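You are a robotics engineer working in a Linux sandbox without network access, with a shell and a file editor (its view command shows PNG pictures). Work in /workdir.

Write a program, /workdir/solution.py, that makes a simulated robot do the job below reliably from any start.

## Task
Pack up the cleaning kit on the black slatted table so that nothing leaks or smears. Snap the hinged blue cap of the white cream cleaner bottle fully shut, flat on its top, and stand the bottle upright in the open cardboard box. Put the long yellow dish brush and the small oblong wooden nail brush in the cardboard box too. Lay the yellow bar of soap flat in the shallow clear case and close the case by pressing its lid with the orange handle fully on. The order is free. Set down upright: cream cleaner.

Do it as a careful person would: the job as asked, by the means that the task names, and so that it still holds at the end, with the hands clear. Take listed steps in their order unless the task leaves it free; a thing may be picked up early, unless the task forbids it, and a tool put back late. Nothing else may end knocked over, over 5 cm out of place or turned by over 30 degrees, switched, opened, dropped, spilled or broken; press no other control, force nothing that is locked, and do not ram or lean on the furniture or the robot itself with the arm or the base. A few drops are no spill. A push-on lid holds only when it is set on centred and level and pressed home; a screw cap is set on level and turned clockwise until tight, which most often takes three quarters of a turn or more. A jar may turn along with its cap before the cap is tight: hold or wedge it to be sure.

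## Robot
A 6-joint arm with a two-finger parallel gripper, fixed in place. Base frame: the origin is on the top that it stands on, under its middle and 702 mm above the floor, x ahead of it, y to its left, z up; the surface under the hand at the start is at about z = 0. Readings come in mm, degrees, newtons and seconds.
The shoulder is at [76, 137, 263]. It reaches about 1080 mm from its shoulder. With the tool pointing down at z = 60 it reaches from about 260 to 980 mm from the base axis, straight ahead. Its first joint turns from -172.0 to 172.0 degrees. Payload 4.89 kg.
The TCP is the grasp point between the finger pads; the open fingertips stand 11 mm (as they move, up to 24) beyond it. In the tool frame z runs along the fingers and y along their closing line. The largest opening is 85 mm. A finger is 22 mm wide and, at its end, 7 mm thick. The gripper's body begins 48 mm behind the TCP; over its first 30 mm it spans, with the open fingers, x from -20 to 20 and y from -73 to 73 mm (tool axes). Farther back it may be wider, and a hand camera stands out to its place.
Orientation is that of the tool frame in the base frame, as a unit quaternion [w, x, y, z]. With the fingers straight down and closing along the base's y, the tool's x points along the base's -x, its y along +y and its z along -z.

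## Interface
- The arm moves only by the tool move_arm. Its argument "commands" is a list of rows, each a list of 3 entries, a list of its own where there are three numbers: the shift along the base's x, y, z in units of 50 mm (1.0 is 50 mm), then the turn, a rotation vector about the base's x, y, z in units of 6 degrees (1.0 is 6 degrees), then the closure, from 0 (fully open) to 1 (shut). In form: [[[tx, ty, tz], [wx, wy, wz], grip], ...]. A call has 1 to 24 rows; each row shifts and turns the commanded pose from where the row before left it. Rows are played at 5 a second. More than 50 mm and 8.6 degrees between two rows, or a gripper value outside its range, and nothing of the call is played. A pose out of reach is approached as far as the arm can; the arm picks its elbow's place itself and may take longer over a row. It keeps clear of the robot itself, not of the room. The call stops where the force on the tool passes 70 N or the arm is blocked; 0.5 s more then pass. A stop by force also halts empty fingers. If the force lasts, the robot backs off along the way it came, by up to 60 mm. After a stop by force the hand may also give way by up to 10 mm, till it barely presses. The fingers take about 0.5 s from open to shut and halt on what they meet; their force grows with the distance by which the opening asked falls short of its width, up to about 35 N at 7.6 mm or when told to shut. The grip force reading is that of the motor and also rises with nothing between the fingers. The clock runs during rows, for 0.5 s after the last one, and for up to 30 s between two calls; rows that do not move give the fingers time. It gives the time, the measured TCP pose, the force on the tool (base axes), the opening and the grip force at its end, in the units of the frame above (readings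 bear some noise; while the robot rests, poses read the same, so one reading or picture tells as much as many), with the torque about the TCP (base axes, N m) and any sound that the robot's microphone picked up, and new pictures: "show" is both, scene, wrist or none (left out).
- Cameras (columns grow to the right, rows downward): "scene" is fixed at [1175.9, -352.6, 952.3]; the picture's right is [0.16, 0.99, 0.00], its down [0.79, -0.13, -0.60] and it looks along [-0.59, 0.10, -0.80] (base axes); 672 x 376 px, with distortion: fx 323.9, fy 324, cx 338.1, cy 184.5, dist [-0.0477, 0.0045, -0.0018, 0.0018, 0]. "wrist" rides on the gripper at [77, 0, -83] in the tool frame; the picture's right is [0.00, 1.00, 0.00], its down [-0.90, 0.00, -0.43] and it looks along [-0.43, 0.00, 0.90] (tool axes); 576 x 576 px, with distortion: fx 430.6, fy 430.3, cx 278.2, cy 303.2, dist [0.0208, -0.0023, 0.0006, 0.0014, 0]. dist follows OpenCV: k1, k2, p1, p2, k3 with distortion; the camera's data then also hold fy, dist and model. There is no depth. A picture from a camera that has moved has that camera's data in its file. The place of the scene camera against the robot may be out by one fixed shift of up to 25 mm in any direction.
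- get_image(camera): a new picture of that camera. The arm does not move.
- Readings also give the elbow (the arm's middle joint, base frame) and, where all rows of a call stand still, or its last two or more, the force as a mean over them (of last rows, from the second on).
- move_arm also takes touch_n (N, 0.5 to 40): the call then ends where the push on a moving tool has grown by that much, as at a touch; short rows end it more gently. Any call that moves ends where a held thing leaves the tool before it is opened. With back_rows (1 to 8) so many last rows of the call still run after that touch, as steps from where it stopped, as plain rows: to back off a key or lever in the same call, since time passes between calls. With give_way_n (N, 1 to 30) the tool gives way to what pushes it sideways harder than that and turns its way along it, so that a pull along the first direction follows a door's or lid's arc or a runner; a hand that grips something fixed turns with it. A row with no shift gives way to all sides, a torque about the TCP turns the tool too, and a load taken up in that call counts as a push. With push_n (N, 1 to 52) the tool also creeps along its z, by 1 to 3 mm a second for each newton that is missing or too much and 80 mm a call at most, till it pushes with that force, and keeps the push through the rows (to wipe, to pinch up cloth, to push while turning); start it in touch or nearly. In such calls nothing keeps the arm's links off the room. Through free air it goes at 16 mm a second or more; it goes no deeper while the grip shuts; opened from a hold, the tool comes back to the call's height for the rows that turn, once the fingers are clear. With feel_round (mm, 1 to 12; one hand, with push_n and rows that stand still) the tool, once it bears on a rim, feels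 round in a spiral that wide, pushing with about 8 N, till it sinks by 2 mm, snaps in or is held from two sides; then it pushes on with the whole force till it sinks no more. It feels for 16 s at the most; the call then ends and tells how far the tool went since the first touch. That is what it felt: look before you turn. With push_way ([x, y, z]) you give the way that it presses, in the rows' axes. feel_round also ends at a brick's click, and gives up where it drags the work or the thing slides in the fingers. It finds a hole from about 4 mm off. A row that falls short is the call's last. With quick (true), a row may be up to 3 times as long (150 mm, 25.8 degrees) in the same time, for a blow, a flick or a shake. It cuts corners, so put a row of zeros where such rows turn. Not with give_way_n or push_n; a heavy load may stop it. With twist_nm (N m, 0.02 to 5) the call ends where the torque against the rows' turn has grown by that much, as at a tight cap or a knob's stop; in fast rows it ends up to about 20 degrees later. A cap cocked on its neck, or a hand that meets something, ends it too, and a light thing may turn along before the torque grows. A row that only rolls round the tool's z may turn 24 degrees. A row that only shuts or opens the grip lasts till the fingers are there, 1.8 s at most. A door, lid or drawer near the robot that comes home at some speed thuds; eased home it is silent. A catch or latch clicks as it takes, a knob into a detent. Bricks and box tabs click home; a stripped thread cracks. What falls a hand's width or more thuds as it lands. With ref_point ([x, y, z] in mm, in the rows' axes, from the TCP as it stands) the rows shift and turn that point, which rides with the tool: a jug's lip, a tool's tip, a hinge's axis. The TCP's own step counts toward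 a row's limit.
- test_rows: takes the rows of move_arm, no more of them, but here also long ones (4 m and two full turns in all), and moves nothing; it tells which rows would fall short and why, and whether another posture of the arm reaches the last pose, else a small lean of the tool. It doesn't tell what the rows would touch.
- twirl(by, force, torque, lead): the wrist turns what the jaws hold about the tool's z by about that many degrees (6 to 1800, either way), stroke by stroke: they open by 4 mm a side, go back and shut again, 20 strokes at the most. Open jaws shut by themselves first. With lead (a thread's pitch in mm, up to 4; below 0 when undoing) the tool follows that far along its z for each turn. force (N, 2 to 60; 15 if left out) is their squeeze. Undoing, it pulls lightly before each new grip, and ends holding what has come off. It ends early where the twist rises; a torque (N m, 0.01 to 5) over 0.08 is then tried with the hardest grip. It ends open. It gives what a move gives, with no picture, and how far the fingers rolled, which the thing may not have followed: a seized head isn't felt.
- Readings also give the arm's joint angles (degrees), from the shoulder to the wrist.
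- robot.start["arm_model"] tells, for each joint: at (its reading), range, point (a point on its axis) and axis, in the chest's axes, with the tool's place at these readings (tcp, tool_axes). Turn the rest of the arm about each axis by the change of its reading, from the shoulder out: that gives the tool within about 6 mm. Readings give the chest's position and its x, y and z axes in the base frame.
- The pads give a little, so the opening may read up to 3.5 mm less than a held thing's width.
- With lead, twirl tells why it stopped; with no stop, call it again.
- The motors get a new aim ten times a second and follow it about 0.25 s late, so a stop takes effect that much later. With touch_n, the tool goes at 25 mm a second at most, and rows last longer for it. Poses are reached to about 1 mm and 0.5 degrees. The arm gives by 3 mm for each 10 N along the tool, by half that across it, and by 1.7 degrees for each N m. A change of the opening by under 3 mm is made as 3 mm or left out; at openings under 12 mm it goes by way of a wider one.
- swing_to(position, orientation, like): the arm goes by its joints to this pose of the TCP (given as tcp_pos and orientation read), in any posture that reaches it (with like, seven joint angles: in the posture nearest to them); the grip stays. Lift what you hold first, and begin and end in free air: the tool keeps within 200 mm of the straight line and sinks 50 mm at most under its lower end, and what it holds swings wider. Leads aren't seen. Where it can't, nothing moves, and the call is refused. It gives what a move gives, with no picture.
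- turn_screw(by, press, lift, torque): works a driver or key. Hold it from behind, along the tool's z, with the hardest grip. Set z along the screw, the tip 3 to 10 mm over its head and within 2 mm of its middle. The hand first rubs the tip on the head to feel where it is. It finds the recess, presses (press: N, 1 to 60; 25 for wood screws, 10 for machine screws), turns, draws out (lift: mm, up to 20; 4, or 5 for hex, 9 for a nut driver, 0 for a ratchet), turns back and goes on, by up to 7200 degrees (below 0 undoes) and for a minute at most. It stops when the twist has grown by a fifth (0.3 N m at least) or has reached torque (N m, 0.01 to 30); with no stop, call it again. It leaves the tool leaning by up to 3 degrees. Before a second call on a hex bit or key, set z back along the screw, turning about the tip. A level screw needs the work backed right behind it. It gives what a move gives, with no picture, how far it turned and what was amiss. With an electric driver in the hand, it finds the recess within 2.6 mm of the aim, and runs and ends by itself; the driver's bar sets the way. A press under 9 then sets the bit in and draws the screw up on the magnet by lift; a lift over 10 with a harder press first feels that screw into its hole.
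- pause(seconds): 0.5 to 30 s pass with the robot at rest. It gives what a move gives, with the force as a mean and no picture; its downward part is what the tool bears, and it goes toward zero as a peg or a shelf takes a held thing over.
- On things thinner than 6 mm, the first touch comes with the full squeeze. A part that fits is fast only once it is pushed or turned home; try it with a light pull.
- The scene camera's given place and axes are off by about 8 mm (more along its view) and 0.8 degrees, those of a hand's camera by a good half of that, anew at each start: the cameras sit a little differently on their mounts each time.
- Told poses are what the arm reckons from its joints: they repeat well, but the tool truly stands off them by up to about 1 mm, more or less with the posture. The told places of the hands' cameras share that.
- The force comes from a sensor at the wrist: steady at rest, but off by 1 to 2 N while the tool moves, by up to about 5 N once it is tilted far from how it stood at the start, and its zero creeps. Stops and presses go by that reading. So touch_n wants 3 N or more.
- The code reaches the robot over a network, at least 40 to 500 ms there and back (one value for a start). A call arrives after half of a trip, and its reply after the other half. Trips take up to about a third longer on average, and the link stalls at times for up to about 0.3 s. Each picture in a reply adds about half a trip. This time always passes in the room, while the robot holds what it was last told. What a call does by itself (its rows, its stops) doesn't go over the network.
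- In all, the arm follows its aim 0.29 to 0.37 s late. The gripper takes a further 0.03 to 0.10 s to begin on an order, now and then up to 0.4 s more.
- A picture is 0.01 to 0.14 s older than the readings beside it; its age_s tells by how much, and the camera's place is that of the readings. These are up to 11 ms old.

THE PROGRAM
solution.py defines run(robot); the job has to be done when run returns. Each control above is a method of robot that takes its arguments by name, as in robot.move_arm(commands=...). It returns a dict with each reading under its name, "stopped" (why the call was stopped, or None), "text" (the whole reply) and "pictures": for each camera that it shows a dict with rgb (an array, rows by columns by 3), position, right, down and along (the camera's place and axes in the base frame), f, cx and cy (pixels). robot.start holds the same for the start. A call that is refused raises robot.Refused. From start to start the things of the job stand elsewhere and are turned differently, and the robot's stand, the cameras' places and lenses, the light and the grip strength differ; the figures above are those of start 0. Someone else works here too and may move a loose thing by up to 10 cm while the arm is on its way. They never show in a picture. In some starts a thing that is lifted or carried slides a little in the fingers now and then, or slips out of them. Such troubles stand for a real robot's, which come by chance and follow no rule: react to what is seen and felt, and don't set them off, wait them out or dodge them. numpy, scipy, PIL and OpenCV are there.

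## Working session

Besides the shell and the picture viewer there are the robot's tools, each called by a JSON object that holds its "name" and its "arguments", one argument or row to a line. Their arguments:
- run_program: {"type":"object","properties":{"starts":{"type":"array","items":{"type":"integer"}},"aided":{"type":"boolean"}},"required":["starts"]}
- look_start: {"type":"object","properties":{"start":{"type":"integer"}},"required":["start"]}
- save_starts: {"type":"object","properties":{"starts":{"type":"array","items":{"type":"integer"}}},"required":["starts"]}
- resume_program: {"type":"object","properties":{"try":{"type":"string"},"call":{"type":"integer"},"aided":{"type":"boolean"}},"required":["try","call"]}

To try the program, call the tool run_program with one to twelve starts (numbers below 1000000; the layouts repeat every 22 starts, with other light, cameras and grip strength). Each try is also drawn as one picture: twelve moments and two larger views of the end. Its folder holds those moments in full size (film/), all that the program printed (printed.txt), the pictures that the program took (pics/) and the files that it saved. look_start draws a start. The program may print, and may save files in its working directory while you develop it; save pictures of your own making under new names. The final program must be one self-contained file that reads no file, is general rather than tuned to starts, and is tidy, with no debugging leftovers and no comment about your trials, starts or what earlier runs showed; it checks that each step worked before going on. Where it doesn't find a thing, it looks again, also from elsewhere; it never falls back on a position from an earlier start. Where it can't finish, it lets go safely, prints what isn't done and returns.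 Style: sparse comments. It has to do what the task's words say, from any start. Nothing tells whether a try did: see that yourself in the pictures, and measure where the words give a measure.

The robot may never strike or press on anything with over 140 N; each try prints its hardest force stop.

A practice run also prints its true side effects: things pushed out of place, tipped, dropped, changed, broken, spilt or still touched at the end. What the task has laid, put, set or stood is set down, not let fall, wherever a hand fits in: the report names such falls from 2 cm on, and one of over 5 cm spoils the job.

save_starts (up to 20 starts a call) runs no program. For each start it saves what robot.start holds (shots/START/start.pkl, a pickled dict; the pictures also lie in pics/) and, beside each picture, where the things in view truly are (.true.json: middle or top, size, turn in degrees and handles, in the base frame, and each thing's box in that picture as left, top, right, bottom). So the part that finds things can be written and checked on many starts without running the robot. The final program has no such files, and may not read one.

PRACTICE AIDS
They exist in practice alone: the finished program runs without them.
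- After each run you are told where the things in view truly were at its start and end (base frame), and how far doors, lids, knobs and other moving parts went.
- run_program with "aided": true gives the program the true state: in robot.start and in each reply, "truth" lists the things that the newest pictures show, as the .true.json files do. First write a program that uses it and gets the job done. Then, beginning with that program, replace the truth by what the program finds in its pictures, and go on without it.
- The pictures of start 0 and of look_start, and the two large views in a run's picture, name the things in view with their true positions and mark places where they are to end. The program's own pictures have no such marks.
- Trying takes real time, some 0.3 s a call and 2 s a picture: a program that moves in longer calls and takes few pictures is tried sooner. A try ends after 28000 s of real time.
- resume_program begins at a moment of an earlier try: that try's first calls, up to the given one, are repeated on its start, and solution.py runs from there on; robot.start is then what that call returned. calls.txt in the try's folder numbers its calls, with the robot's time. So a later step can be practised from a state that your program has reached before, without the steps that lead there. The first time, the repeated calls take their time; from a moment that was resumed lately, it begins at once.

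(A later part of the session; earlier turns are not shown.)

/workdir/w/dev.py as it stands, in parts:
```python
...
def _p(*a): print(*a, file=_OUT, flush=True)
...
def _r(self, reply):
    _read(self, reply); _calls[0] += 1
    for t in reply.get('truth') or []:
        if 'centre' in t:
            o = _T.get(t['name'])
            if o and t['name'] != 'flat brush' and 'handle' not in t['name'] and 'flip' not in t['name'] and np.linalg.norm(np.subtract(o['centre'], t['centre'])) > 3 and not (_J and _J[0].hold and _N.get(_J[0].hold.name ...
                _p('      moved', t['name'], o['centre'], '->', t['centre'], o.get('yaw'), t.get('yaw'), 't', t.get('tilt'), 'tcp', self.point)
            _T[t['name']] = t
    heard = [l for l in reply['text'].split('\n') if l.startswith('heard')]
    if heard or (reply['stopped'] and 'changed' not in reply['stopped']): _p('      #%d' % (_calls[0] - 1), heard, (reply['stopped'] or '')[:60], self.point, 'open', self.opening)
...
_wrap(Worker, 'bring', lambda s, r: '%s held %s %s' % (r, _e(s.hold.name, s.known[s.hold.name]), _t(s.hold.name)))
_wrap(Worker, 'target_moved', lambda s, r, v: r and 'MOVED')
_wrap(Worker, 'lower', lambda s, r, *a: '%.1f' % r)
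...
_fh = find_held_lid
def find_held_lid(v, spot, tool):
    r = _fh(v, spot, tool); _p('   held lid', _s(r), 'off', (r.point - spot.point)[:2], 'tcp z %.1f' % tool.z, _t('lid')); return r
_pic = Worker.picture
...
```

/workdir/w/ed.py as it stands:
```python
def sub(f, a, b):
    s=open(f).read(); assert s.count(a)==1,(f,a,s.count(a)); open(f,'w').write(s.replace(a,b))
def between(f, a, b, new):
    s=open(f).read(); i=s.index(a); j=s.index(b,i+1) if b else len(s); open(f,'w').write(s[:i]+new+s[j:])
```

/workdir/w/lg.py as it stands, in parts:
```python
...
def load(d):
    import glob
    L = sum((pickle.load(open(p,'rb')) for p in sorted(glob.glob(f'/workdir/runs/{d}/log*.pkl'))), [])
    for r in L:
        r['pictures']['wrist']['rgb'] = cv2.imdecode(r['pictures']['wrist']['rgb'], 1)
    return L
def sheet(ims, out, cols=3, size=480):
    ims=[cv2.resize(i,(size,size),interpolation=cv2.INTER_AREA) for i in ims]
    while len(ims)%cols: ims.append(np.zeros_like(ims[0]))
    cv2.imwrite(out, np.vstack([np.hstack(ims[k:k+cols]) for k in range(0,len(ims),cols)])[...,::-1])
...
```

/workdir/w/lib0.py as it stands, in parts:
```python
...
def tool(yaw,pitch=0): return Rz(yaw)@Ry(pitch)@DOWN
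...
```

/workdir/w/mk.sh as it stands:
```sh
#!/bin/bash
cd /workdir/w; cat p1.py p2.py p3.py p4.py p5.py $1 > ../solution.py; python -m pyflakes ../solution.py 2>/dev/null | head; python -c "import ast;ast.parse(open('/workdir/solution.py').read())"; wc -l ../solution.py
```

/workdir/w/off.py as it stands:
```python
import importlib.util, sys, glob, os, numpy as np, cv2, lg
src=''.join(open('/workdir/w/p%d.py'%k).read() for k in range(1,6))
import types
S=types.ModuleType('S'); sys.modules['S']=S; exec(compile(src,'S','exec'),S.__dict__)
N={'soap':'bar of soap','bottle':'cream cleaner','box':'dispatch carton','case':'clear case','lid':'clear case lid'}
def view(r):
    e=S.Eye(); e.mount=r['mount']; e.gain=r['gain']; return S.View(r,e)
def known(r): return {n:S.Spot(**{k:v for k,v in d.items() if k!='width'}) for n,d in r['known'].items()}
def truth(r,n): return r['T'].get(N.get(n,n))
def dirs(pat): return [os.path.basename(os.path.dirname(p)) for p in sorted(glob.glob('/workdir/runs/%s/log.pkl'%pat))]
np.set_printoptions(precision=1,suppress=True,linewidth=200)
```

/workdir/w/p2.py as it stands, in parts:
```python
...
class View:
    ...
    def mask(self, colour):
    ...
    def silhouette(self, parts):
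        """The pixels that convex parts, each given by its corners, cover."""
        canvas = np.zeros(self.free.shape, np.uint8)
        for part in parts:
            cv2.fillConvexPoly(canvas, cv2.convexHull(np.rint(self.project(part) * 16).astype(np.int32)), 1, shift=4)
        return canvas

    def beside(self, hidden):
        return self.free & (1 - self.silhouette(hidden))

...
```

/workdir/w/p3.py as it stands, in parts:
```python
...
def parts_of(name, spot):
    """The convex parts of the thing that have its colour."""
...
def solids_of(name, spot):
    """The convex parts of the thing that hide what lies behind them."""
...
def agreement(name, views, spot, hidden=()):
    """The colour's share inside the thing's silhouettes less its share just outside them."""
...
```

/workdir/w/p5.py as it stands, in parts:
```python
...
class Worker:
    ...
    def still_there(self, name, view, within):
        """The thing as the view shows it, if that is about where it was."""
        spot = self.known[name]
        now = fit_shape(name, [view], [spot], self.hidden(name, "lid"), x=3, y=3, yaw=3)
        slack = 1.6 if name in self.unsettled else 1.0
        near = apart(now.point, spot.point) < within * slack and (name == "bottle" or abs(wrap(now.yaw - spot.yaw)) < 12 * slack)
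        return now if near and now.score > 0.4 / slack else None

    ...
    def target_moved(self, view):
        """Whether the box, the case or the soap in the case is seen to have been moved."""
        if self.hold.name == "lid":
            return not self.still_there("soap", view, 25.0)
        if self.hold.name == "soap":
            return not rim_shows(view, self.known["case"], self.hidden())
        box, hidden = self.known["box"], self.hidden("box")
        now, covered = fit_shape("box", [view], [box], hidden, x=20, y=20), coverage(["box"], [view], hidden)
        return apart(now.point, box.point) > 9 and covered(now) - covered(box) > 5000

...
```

```bash
cd /workdir/runs; for k in 16 20 21; do echo == $k; awk '/soap DONE/{f=1} f' 022_start$k/dev.txt | grep -v "still_there.*True" | grep -v "search \(case\|soap\|bottle\)" | cut -c1-190 | head -48; done
```

```text
== 16
#134 t337 pack soap DONE T[671.0, -298.0, 19.0] y-26.0 t0
#139 t358 search lid (602.8 -615.1 14.0 y-45.0 p-0 r-4 sw0 s0.96) err[2.4 0.5 0. ] 
#151 t381 grasp lid open 10.1 pose [ 585.6 -633.1   35.4  -44.8    0.2   -3.9] local [  0.5 -26.3  19.6]
      #160 [] stopped in row 22: the held thing left the tool; the command [ 586.9 -632.4  181.8] open 0.0
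  !! #160 close_case [] it slipped out of the fingers
#170 t434 search_anyhow lid (589.4 -629.5 14.1 y-43.5 p0 r-4 sw13 s0.90) err[2.  1.2 0.1] T[587.0, -631.0, 7.0] y-43.0 t4 piv[589.0, -629.0, 14.0] h12.8
#177 t460 search_anyhow lid (589.4 -629.8 13.7 y-43.0 p0 r-4 sw14 s0.96) err[ 2.   0.9 -0.2] T[587.0, -631.0, 7.0] y-43.0 t4 piv[589.0, -629.0, 14.0] h12.8
#188 t480 grasp lid open 10.1 pose [ 572.9 -647.4   35.3  -43.2    0.2   -3.9] local [ -0.1 -25.6  19.8]
   held lid (589.5 -628.6 93.1 y-43.3 p-5 r9 sw14 s0.96) off [0.  1.4] tcp z 114.7 T[587.0, -631.0, 86.0] y-43.0 t4 piv[588.0, -629.0, 93.0] h12.6
   held lid (615.9 -573.1 93.5 y-45.3 p-2 r2 sw14 s0.95) off [0.2 0.5] tcp z 114.9 T[613.0, -575.0, 86.0] y-45.0 t4 piv[615.0, -573.0, 94.0] h12.6
   held lid (637.4 -517.7 93.8 y-48.1 p-3 r5 sw14 s0.96) off [0.2 0.7] tcp z 114.8 T[635.0, -519.0, 87.0] y-48.0 t3 piv[636.0, -518.0, 94.0] h12.7
   held lid (653.9 -460.9 94.4 y-49.7 p-1 r9 sw14 s0.96) off [0.2 0.6] tcp z 115.0 T[651.0, -462.0, 87.0] y-50.0 t2 piv[653.0, -461.0, 94.0] h12.7
   held lid (664.2 -405.0 94.5 y-52.3 p-6 r13 sw14 s0.96) off [0.1 1.2] tcp z 114.9 T[661.0, -407.0, 87.0] y-52.0 t2 piv[663.0, -405.0, 95.0] h12.7
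   held lid (670.7 -350.1 95.0 y-54.1 p-6 r14 sw14 s0.96) off [0.3 0.9] tcp z 115.1 T[668.0, -352.0, 88.0] y-54.0 t1 piv[670.0, -350.0, 95.0] h12.8
   held lid (672.4 -297.6 94.7 y-56.8 p-7 r11 sw14 s0.95) off [0.2 0.9] tcp z 114.7 T[670.0, -299.0, 87.0] y-57.0 t1 piv[671.0, -298.0, 95.0] h12.8
   held lid (672.1 -296.8 88.2 y-56.8 p-6 r14 sw14 s0.96) off [0.1 1.1] tcp z 107.9 T[669.0, -298.0, 81.0] y-57.0 t0 piv[671.0, -297.0, 88.0] h12.8
#197 t496 still_there soap False d=[-20.7  12. ] dyaw -55.5 s0.53 err[-0.1 -0.1  0. ]
#197 t496 target_moved MOVED
  !! #197 bring [] the case is not where it was
  !! #197 close_case [] the case is not where it was
#203 t512 lower 1.1
#206 t517 put_back ok
#218 t540 search_anyhow lid (602.0 -616.6 14.1 y-45.2 p1 r-4 sw16 s0.92) err[2.6 1.1 0.1] T[599.0, -618.0, 7.0] y-45.0 t4 piv[601.0, -616.0, 14.0] h15.2
#225 t568 search_anyhow lid (601.7 -616.8 14.0 y-45.1 p-0 r-4 sw17 s0.97) err[2.4 0.9 0. ] T[599.0, -618.0, 7.0] y-45.0 t4 piv[601.0, -616.0, 14.0] h15.2
#230 t586 fold_handle T[600.0, -618.0, 7.0] y-45.0 t4 piv[602.0, -616.0, 14.0] h-0.0
#234 t596 search_anyhow lid (602.1 -617.4 14.9 y-45.7 p1 r-4 sw-5 s0.91) err[1.6 0.4 0.9] T[600.0, -618.0, 7.0] y-45.0 t4 piv[602.0, -616.0, 14.0] h-0.0
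#245 t617 grasp lid open 10.1 pose [ 584.3 -635.3   35.5  -45.6    0.7   -4. ] local [  0.1 -26.6  18.8]
      #246 [] stopped in row 5: the held thing left the tool; the commande [ 584.4 -635.4   75.5] open 0.0
  !! #246 pick ['lid'] it slipped out of the fingers
  !! #246 close_case [] it slipped out of the fingers
#262 t653 shut_cap DONE height 7.8 T[699.0, 46.0, 109.0] y-50.0 t0 cap-0.0
#265 t663 search_anyhow lid (596.9 -621.4 13.6 y-45.5 p0 r-4 sw-1 s0.92) err[ 1.6  1.3 -0.4] T[595.0, -623.0, 7.0] y-45.0 t4 piv[596.0, -621.0, 14.0] h-0.0
#272 t692 search_anyhow lid (596.5 -621.6 14.6 y-45.2 p0 r-4 sw1 s0.97) err[1.2 1.1 0.6] T[595.0, -623.0, 7.0] y-45.0 t4 piv[596.0, -621.0, 14.0] h-0.0
#283 t712 grasp lid open 10.1 pose [ 579.  -639.5   35.5  -45.3    0.6   -4.3] local [  0.3 -26.5  19.1]
   held lid (596.4 -621.4 93.6 y-45.3 p-3 r0 sw1 s0.95) off [-0.2 -0.1] tcp z 114.5 T[594.0, -623.0, 86.0] y-45.0 t4 piv[596.0, -621.0, 93.0] h0.1
   held lid (621.3 -566.8 93.1 y-47.0 p-2 r1 sw1 s0.95) off [-0.1 -0.5] tcp z 113.7 T[619.0, -568.0, 85.0] y-47.0 t4 piv[621.0, -566.0, 93.0] h0.1
   held lid (641.0 -512.2 94.8 y-49.2 p-0 r4 sw1 s0.96) off [-0.  -0.9] tcp z 115.2 T[638.0, -513.0, 87.0] y-49.0 t3 piv[640.0, -512.0, 94.0] h0.1
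   held lid (655.1 -457.8 93.3 y-50.8 p-1 r1 sw1 s0.95) off [-0.2 -0.4] tcp z 113.4 T[652.0, -459.0, 85.0] y-51.0 t2 piv[654.0, -458.0, 93.0] h0.2
   held lid (665.1 -403.3 94.4 y-52.9 p-1 r5 sw1 s0.95) off [-0.2 -0.6] tcp z 114.2 T[663.0, -404.0, 86.0] y-53.0 t2 piv[664.0, -403.0, 94.0] h0.2
   held lid (670.0 -350.5 94.9 y-54.5 p1 r10 sw1 s0.96) off [-0.2 -1. ] tcp z 114.3 T[668.0, -351.0, 87.0] y-55.0 t1 piv[669.0, -350.0, 94.0] h0.2
   held lid (671.0 -299.1 94.8 y-56.6 p-1 r4 sw1 s0.94) off [-0.1 -0.6] tcp z 114.0 T[669.0, -300.0, 87.0] y-57.0 t0 piv[671.0, -298.0, 94.0] h0.3
   held lid (670.9 -297.8 88.1 y-56.6 p-0 r3 sw1 s0.94) off [-0.1 -0.6] tcp z 107.1 T[668.0, -299.0, 80.0] y-57.0 t0 piv[670.0, -297.0, 87.0] h0.3
#292 t728 still_there soap False d=[-19.2   9.8] dyaw -46.6 s0.51 err[-0.1 -0.6  0. ]
#292 t728 target_moved MOVED
#292 t728 bring [ 649.5 -312.8   62.1  -56.6    0.5   -0.3] held err[3.  1.8 1.1] T[668.0, -299.0, 80.0] y-57.0 t0 piv[670.0, -297.0, 87.0] h0.3
   held lid (671.3 -298.6 44.2 y-56.6 p4 r8 sw1 s0.96) off [-0.5 -0.5] tcp z 63.5 T[669.0, -299.0, 36.0] y-57.0 t0 piv[671.0, -298.0, 44.0] h0.8
      #306 ['heard: snap']  [ 650.4 -312.5   61. ] open 10.1
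#309 t753 press snapped True z 61.4
== 20
#117 t309 pack soap DONE T[620.0, -295.0, 19.0] y-19.0 t0
#123 t332 search lid (567.0 -579.1 14.0 y-45.0 p-0 r-4 sw0 s0.95) err[1.6 0.5 0. ] 
#135 t358 grasp lid open 9.9 pose [ 549.6 -596.4   34.3  -44.7    0.    -4.2] local [ -0.1 -25.8  18.5]
  == TIPPED [ 555.8 -590.7  180.4  -44.9   -0.1   -3.8] 9.9 T[551.0, -595.0, 132.0] y-45.0 t44 piv[556.0, -590.0, 136.0] h44.5
   held lid (576.5 -532.5 113.8 y-45.4 p2 r-85 sw0 s0.91) off [-16.5 -16.8] tcp z 133.6 T[572.0, -536.0, 87.0] y-45.0 t39 piv[576.0, -532.0, 91.0] h46.7
  !! #148 bring [] the lid has tipped in the fingers
  !! #148 close_case [] the lid has tipped in the fingers
#153 t411 lower 22.1
#156 t416 put_back ok
#167 t438 search_anyhow lid (552.6 -595.8 12.8 y-44.5 p1 r-4 sw80 s0.97) err[ 1.2 -0.1 -1.2] T[551.0, -596.0, 7.0] y-45.0 t4 piv[552.0, -594.0, 14.0] h79.6
#173 t465 search_anyhow lid (552.8 -595.5 12.2 y-44.5 p0 r-4 sw79 s0.97) err[ 1.4  0.2 -1.8] T[551.0, -596.0, 7.0] y-45.0 t4 piv[552.0, -594.0, 14.0] h79.6
      moved clear case lid [551.0, -596.0, 7.0] -> [554.0, -593.0, 7.0] -45.0 -45.0 t 4 tcp [ 533.6 -613.1   43.7]
#178 t484 fold_handle T[554.0, -593.0, 7.0] y-45.0 t4 piv[555.0, -591.0, 14.0] h-0.0
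#182 t496 search_anyhow lid (555.4 -592.3 11.8 y-44.4 p0 r-4 sw-1 s0.90) err[ 1.   0.3 -2.2] T[554.0, -593.0, 7.0] y-45.0 t4 piv[555.0, -591.0, 14.0] h-0.0
#193 t518 grasp lid open 9.9 pose [ 537.6 -609.7   34.8  -44.3    0.1   -4.1] local [ -0.5 -26.4  21.2]
   held lid (554.7 -592.0 93.3 y-44.3 p0 r-1 sw-1 s0.97) off [-0.8  0.5] tcp z 116.3 T[553.0, -593.0, 88.0] y-44.0 t4 piv[555.0, -591.0, 96.0] h0.1
      #196 [] stopped in row 5: the held thing left the tool; the commande [ 559.  -559.5  116.4] open 0.0
  !! #196 bring [] it slipped out of the fingers
  !! #196 close_case [] it slipped out of the fingers
#205 t544 search_anyhow lid (559.1 -559.9 12.8 y-45.0 p0 r-4 sw-0 s0.89) err[ 1.8  0.8 -1.2] T[557.0, -561.0, 7.0] y-45.0 t4 piv[559.0, -559.0, 14.0] h-0.0
#212 t572 search_anyhow lid (559.7 -560.4 12.4 y-44.9 p0 r-4 sw2 s0.96) err[ 2.3  0.3 -1.6] T[557.0, -561.0, 7.0] y-45.0 t4 piv[559.0, -559.0, 14.0] h-0.0
#221 t592 grasp lid open 9.9 pose [ 542.4 -578.1   34.4  -45.    -0.1   -4.2] local [  0.2 -26.2  20.2]
   held lid (558.8 -559.8 93.4 y-45.0 p-1 r1 sw2 s0.97) off [-0.5  0.7] tcp z 115.5 T[557.0, -561.0, 88.0] y-45.0 t4 piv[559.0, -560.0, 95.0] h0.1
   held lid (580.8 -506.8 93.9 y-45.5 p5 r-0 sw2 s0.98) off [-0.9  0.3] tcp z 115.4 T[579.0, -508.0, 88.0] y-46.0 t3 piv[581.0, -506.0, 95.0] h0.1
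   held lid (597.5 -452.5 93.4 y-46.5 p-1 r-5 sw2 s0.97) off [-0.7  0.4] tcp z 114.7 T[595.0, -454.0, 84.0] y-47.0 t7 piv[597.0, -452.0, 91.0] h5.7
   held lid (610.3 -399.1 94.1 y-47.0 p-1 r-2 sw2 s0.98) off [-0.7  0.5] tcp z 115.2 T[608.0, -401.0, 85.0] y-47.0 t6 piv[610.0, -399.0, 92.0] h5.8
   held lid (617.0 -347.5 94.7 y-48.2 p-1 r-4 sw2 s0.96) off [-0.5  0.3] tcp z 115.3 T[615.0, -349.0, 85.0] y-48.0 t5 piv[617.0, -347.0, 93.0] h5.8
   held lid (619.0 -295.5 95.2 y-48.7 p-0 r-7 sw2 s0.96) off [-0.8  0.3] tcp z 115.4 T[617.0, -297.0, 86.0] y-49.0 t4 piv[619.0, -295.0, 93.0] h5.9
   held lid (619.7 -295.2 87.6 y-48.7 p1 r-6 sw2 s0.96) off [-0.7  0.3] tcp z 107.8 T[617.0, -297.0, 78.0] y-49.0 t4 piv[619.0, -295.0, 85.0] h5.9
#229 t607 still_there soap False d=[-28.1  20.6] dyaw -59.1 s0.47 err[-0.2 -0.7  0. ]
#229 t607 target_moved MOVED
  !! #229 bring [] the case is not where it was
  !! #229 close_case [] the case is not where it was
#235 t624 lower 1.9
#238 t629 put_back ok
      moved shoe brush [514.0, 239.0, 11.0] -> [485.0, 267.0, 17.0] 35.0 36.0 t 90 tcp [714.  -14.3 263.7]
      moved shoe brush [485.0, 267.0, 17.0] -> [514.0, 239.0, 11.0] 36.0 35.0 t 8 tcp [714.1 -14.4 263.8]
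      moved shoe brush [514.0, 239.0, 11.0] -> [485.0, 267.0, 17.0] 35.0 36.0 t 90 tcp [714.1 -14.4 263.8]
      moved shoe brush [485.0, 267.0, 17.0] -> [514.0, 239.0, 11.0] 36.0 35.0 t 8 tcp [713.6 -13.6 254.8]
      moved shoe brush [514.0, 239.0, 11.0] -> [485.0, 267.0, 17.0] 35.0 36.0 t 90 tcp [713.6 -13.6 254.8]
      moved shoe brush [485.0, 267.0, 17.0] -> [514.0, 239.0, 11.0] 36.0 35.0 t 8 tcp [713.7 -13.7 244.1]
      moved shoe brush [514.0, 239.0, 11.0] -> [485.0, 267.0, 17.0] 35.0 36.0 t 90 tcp [713.7 -13.7 244.1]
      moved laundry brush [364.0, 169.0, 12.0] -> [363.0, 167.0, 36.0] 47.0 50.0 t 0 tcp [713.7 -13.7 244.1]
      moved shoe brush [485.0, 267.0, 17.0] -> [514.0, 239.0, 11.0] 36.0 35.0 t 8 tcp [713.9 -13.4 304.3]
#256 t668 shut_cap DONE height 7.0 T[714.0, -13.0, 109.0] y-30.0 t0 cap-0.0
#259 t678 search_anyhow lid (566.1 -580.8 12.5 y-45.1 p0 r-4 sw11 s0.95) err[ 1.7 -0.1 -1.5] T[564.0, -581.0, 7.0] y-45.0 t4 piv[566.0, -579.0, 14.0] h9.4
#265 t708 search_anyhow lid (566.2 -580.8 11.9 y-45.2 p-0 r-4 sw11 s0.96) err[ 1.9 -0.2 -2.1] T[564.0, -581.0, 7.0] y-45.0 t4 piv[566.0, -579.0, 14.0] h9.4
#276 t731 grasp lid open 9.9 pose [ 549.6 -597.8   34.4  -44.9   -0.5   -4. ] local [  0.6 -25.3  20.8]
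== 21
#138 t372 pack soap DONE T[705.0, -380.0, 19.0] y163.0 t0
#144 t399 search lid (601.5 -613.3 14.0 y-44.7 p-0 r-4 sw0 s0.96) err[1.2 2.3 0. ] 
#156 t426 grasp lid open 9.9 pose [ 584.5 -631.1   35.5  -44.6   -0.2   -4.2] local [  0.4 -26.   19.7]
  == TIPPED [ 589.6 -625.9  182.2  -44.6   -0.1   -4.2] 9.9 T[586.0, -630.0, 132.0] y-45.0 t44 piv[591.0, -626.0, 136.0] h38.3
   held lid (617.6 -579.2 112.0 y-45.1 p2 r-81 sw0 s0.87) off [-15.  -16.1] tcp z 133.0 T[613.0, -585.0, 83.0] y-45.0 t43 piv[617.0, -580.0, 87.0] h38.5
  !! #169 bring [] the lid has tipped in the fingers
  !! #169 close_case [] the lid has tipped in the fingers
#174 t480 lower 24.1
#177 t486 put_back ok
#189 t513 search_anyhow lid (587.6 -626.6 14.4 y-45.0 p1 r-4 sw74 s0.90) err[0.1 2.1 0.4] T[587.0, -629.0, 7.0] y-45.0 t4 piv[589.0, -627.0, 14.0] h72.7
#196 t542 search_anyhow lid (588.3 -626.5 15.3 y-44.3 p2 r-4 sw73 s0.97) err[0.8 2.3 1.3] T[587.0, -629.0, 7.0] y-45.0 t4 piv[589.0, -627.0, 14.0] h72.7
      moved clear case lid [587.0, -629.0, 7.0] -> [590.0, -625.0, 7.0] -45.0 -45.0 t 4 tcp [ 570.8 -645.2   45.1]
#201 t562 fold_handle T[590.0, -625.0, 7.0] y-45.0 t4 piv[592.0, -623.0, 14.0] h-0.0
#205 t575 search_anyhow lid (590.9 -622.6 12.4 y-44.6 p0 r-4 sw6 s0.92) err[ 0.6  2.  -1.6] T[590.0, -625.0, 7.0] y-45.0 t4 piv[592.0, -623.0, 14.0] h-0.0
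#216 t599 grasp lid open 9.9 pose [ 574.2 -639.8   35.6  -44.3    0.7   -4.3] local [  0.1 -25.5  21.5]
   held lid (591.5 -622.2 93.2 y-44.2 p-1 r9 sw6 s0.98) off [0.8 0.3] tcp z 116.4 T[589.0, -626.0, 88.0] y-45.0 t4 piv[591.0, -624.0, 95.0] h0.1
   held lid (621.9 -575.1 93.7 y-44.8 p-3 r10 sw6 s0.97) off [0.7 0.3] tcp z 116.6 T[620.0, -579.0, 88.0] y-45.0 t4 piv[622.0, -577.0, 95.0] h0.1
   held lid (649.0 -527.8 93.8 y-45.3 p-2 r11 sw6 s0.98) off [0.6 0.4] tcp z 116.3 T[647.0, -531.0, 88.0] y-45.0 t3 piv[649.0, -529.0, 96.0] h0.2
   held lid (671.4 -478.8 94.7 y-45.8 p-2 r12 sw6 s0.98) off [ 0.7 -0. ] tcp z 116.8 T[670.0, -482.0, 89.0] y-46.0 t2 piv[671.0, -480.0, 96.0] h0.2
   held lid (690.4 -429.0 94.8 y-46.3 p-1 r11 sw6 s0.98) off [ 0.9 -0.2] tcp z 116.7 T[689.0, -432.0, 89.0] y-47.0 t1 piv[690.0, -430.0, 96.0] h0.2
   held lid (705.0 -379.2 94.7 y-46.8 p-2 r12 sw6 s0.97) off [0.6 0. ] tcp z 116.1 T[704.0, -382.0, 89.0] y-47.0 t0 piv[705.0, -381.0, 96.0] h0.3
   held lid (705.0 -379.8 88.7 y-47.3 p-2 r14 sw6 s0.98) off [ 0.6 -0.2] tcp z 110.1 T[704.0, -383.0, 83.0] y-48.0 t0 piv[705.0, -381.0, 90.0] h0.3
#224 t615 still_there soap False d=[-22.6  13.2] dyaw -55.5 s0.59 err[-1.2  0.4  0. ]
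#224 t615 target_moved MOVED
  !! #224 bring [] the case is not where it was
  !! #224 close_case [] the case is not where it was
#230 t633 lower -1.6
#233 t638 put_back ok
#245 t665 search_anyhow lid (600.8 -614.5 14.2 y-44.5 p1 r-4 sw-0 s0.91) err[0.4 2.2 0.2] T[600.0, -617.0, 7.0] y-44.0 t4 piv[602.0, -615.0, 14.0] h-0.0
#252 t698 search_anyhow lid (601.1 -614.4 13.9 y-44.4 p1 r-4 sw2 s0.97) err[ 0.7  2.3 -0.1] T[600.0, -617.0, 7.0] y-44.0 t4 piv[602.0, -615.0, 14.0] h-0.0
#260 t717 grasp lid open 9.9 pose [ 584.3 -632.4   35.5  -44.5    1.1   -4.2] local [  0.3 -26.   19.9]
   held lid (601.0 -614.0 94.1 y-44.5 p-2 r4 sw2 s0.98) off [0.1 0.3] tcp z 115.8 T[599.0, -617.0, 87.0] y-45.0 t4 piv[601.0, -616.0, 94.0] h0.1
   held lid (629.6 -568.3 93.6 y-45.0 p-1 r4 sw2 s0.98) off [ 0.2 -0. ] tcp z 114.9 T[627.0, -571.0, 87.0] y-45.0 t3 piv[629.0, -570.0, 94.0] h0.2
   held lid (653.4 -522.0 94.0 y-45.5 p-2 r5 sw2 s0.98) off [-0.   0.2] tcp z 115.0 T[652.0, -525.0, 87.0] y-46.0 t3 piv[653.0, -524.0, 94.0] h0.2
   held lid (673.9 -474.8 94.1 y-46.1 p-2 r6 sw2 s0.98) off [ 0.1 -0. ] tcp z 114.7 T[672.0, -478.0, 87.0] y-46.0 t2 piv[674.0, -476.0, 94.0] h0.3
   held lid (690.4 -426.8 94.9 y-46.6 p-2 r7 sw2 s0.98) off [ 0.  -0.1] tcp z 115.1 T[689.0, -430.0, 88.0] y-47.0 t1 piv[691.0, -428.0, 95.0] h0.3
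   held lid (705.0 -379.7 94.5 y-47.6 p-3 r7 sw2 s0.97) off [ 0.1 -0.2] tcp z 114.5 T[704.0, -383.0, 87.0] y-48.0 t1 piv[705.0, -381.0, 95.0] h0.3
   held lid (704.9 -379.8 88.0 y-47.0 p-2 r7 sw2 s0.97) off [ 0. -0.] tcp z 108.0 T[704.0, -383.0, 81.0] y-47.0 t1 piv[705.0, -381.0, 88.0] h0.4
#268 t734 still_there soap False d=[ 22.6 -13.1] dyaw -55.3 s0.58 err[-1.3  0.3  0. ]
#268 t734 target_moved MOVED
#268 t734 bring [ 685.5 -397.3   62.9  -47.2    0.6   -0.2] held err[0.9 3.2 0. ] T[704.0, -383.0, 81.0] y-47.0 t1 piv[705.0, -381.0, 88.0] h0.4
   held lid (704.6 -378.6 43.4 y-47.3 p-2 r10 sw2 s0.98) off [-0.1 -0.1] tcp z 63.2 T[703.0, -381.0, 36.0] y-48.0 t0 piv[705.0, -380.0, 44.0] h0.0
      #284 ['heard: snap']  [ 686.2 -397.1   60.8] open 9.9
#287 t766 press snapped True z 61.3
#287 t766 seat_lid True aim [ 704.4 -379.4] T[703.0, -382.0, 35.0] y-47.0 t0 piv[705.0, -380.0, 42.0] h1.0 case T[705.0, -380.0, 17.0] y132.0 t0
#290 t771 close_case DONE T[703.0, -382.0, 35.0] y-47.0 t0 piv[705.0, -380.0, 42.0] h1.0
#301 t801 shut_cap DONE height 7.8 T[758.0, -96.0, 109.0] y171.0 t0 cap-0.0
cpu 47 pictures 100
```

```bash
cd /workdir/w; cat > t12.py <<'E'
from off import *
ims=[]
for d,c in (('022_start16',197),('022_start21',224),('020_start0',158)):
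    for r in lg.load(d):
        if r['call']==c:
            v=view(r); K=known(r); im=v.rgb.copy()
            hid=[p for n,s in K.items() if n not in ('soap','lid') for p in S.solids_of(n,s)]
            sh=v.silhouette(S.parts_of('soap',K['soap'])); cs,_=cv2.findContours(sh,0,1); cv2.drawContours(im,cs,-1,(0,255,0),1)
            m=np.dstack([v.mask('yellow')*255,v.mask('yellow')*255,(1-v.beside(hid))*255]).astype(np.uint8); cv2.drawContours(m,cs,-1,(0,255,0),1)
            ims+= [im,m]; print(d,S.agreement('soap',[v],K['soap'],hid),S.agreement('soap',[v],K['soap'],hid+S.parts_of('lid',K['lid'])))
lg.sheet(ims[0::2]+ims[1::2],'sheet.png',3,400)
E
python t12.py; grep -h "still_there soap" ../runs/020*/dev.txt ../runs/021*/dev.txt | cut -c1-120 | tail -20
```

```text
022_start16 0.5765957446808511 0.7631046931407942
022_start21 0.5839541266418349 0.7685304752066116
020_start0 0.6256091088917837 0.7199421643866089
#122 t307 still_there soap True d=[ 1. -0.] dyaw -0.6 s0.99 err[-0.5 -1.   0. ]
#127 t316 still_there soap True d=[ 0.9 -0.2] dyaw -0.7 s0.96 err[-0.5 -1.   0. ]
#139 t340 still_there soap True d=[1.8 1.5] dyaw -0.8 s0.98 err[ 1.5 -1.7  0. ]
#158 t387 still_there soap True d=[-8.3 -0.8] dyaw 5.0 s0.60 err[-0.4 -1.6  0. ]
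#100 t276 still_there soap True d=[2.4 0.4] dyaw -0.8 s0.97 err[0.1 1.1 0. ]
#105 t285 still_there soap True d=[2.5 0.3] dyaw -0.8 s0.93 err[0.1 1.1 0. ]
#117 t308 still_there soap True d=[2.2 0.1] dyaw -0.3 s0.98 err[-0.5  0.9  0. ]
#136 t357 still_there soap True d=[ 5.3 -2.7] dyaw -1.8 s0.61 err[-1.4  0.7  0. ]
#176 t431 still_there soap True d=[0.8 0. ] dyaw 0.2 s0.98 err[-0.5 -0.4  0. ]
#181 t440 still_there soap True d=[ 2.8 -0.2] dyaw -1.1 s0.83 err[-0.5 -0.4  0. ]
#197 t478 still_there soap True d=[0.  0.2] dyaw 0.3 s0.98 err[-1.3 -0.1  0.8]
#202 t486 still_there soap True d=[ 0.5 -0.1] dyaw -0.5 s0.92 err[-1.3 -0.1  0.8]
#214 t510 still_there soap True d=[0.8 1. ] dyaw 1.4 s0.99 err[-1.5 -0.2  0. ]
#353 t835 still_there soap False d=[ 66. -42.] dyaw -34.0 s0.00 err[-60.1 -87.4   0. ]
#186 t498 still_there soap True d=[ 1.1 -1.2] dyaw -0.5 s0.99 err[-0.6 -0.9  0. ]
#191 t508 still_there soap True d=[ 0.4 -1.4] dyaw -0.6 s0.94 err[-0.6 -0.9  0. ]
#211 t559 still_there soap True d=[-1.  -0.3] dyaw -0.4 s0.98 err[-0.4 -1.5  2.3]
#213 t564 still_there soap True d=[-0.  -0.3] dyaw -0.5 s0.87 err[-0.4 -1.5  2.3]
#225 t590 still_there soap True d=[-0.6 -2.4] dyaw 0.1 s0.98 err[ 2.5 -0.9  0. ]
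#301 t803 still_there soap True d=[-1.5 -1.6] dyaw 0.0 s0.79 err[-0.1 -1.3  0. ]
```

View /workdir/w/sheet.png

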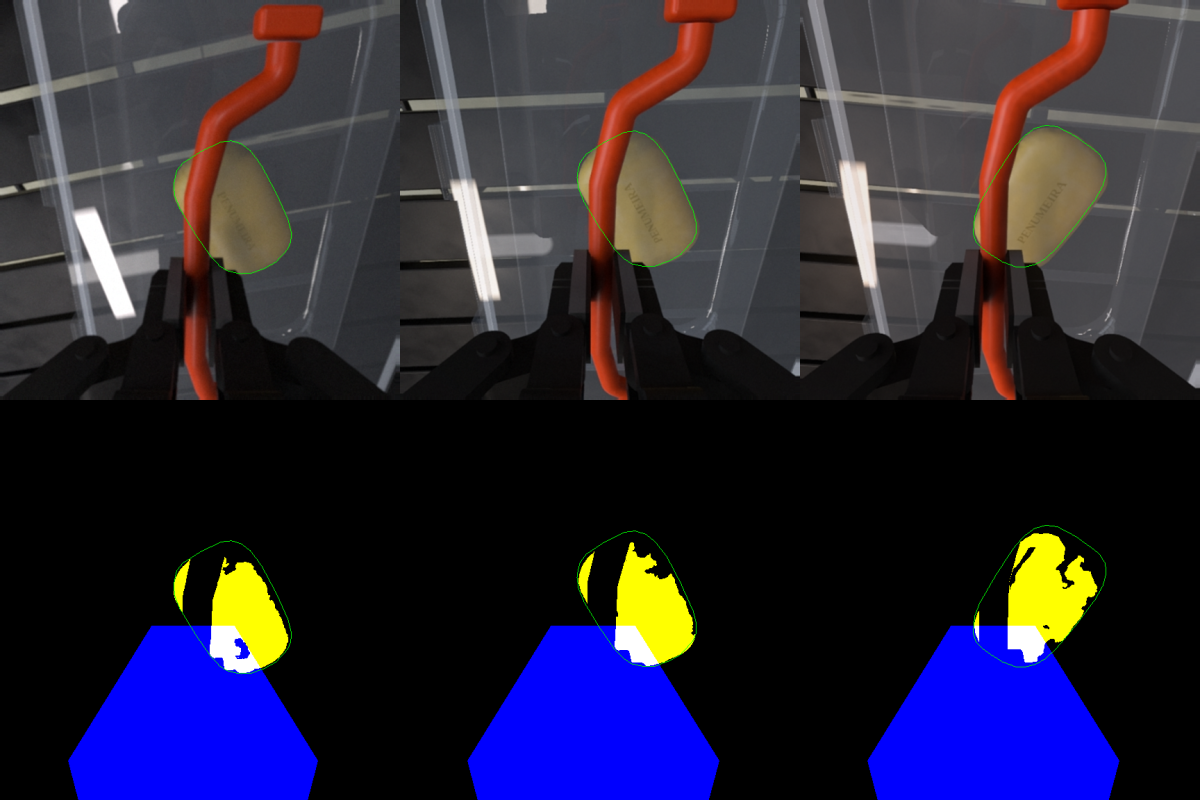

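```bash
cd /workdir/w; python - <<'E'
from ed import *
sub('p5.py','''            return not self.still_there("soap", view, 25.0)''','''            return agreement("soap", [view], self.known["soap"], parts_of("lid", self.known["lid"])) < 0.3''')
sub('dev.py',"""if o and t['name'] != 'flat brush' and""","""if o and ('brush' not in t['name'] or t['name'] in ('nail brush', 'dish brush')) and""")
sub('dev.py',"""r = _fh(v, spot, tool); _p(""","""r = _fh(v, spot, tool); (tool.z < 80 or r.roll < -8 or r.score < 0.85) and _p(""")
sub('dev.py',"""r and 'MOVED')""","""('MOVED' if r else 'no') + (' %.2f' % agreement('soap', [v], s.known['soap'], parts_of('lid', s.known['lid'])) if s.hold.name == 'lid' else ''))""")
E
./mk.sh dev.py
cat > sm.sh <<'E'
#!/bin/bash
# summary of noteworthy lines of the runs matching $1
for d in /workdir/runs/$1*; do echo "== $(basename $d)"; grep -E "!!|moved [a-z]|heard: thud|MOVED|False|None|anyhow|fold|put_back|left the tool" $d/dev.txt | grep -v "target_moved no" | grep -vE "!! #[0-9]+ (pick|pack|close_case) " | cut -c1-${2:-170} | head -${3:-14}; done
E
chmod +x sm.sh
```

```text
1662 ../solution.py
```

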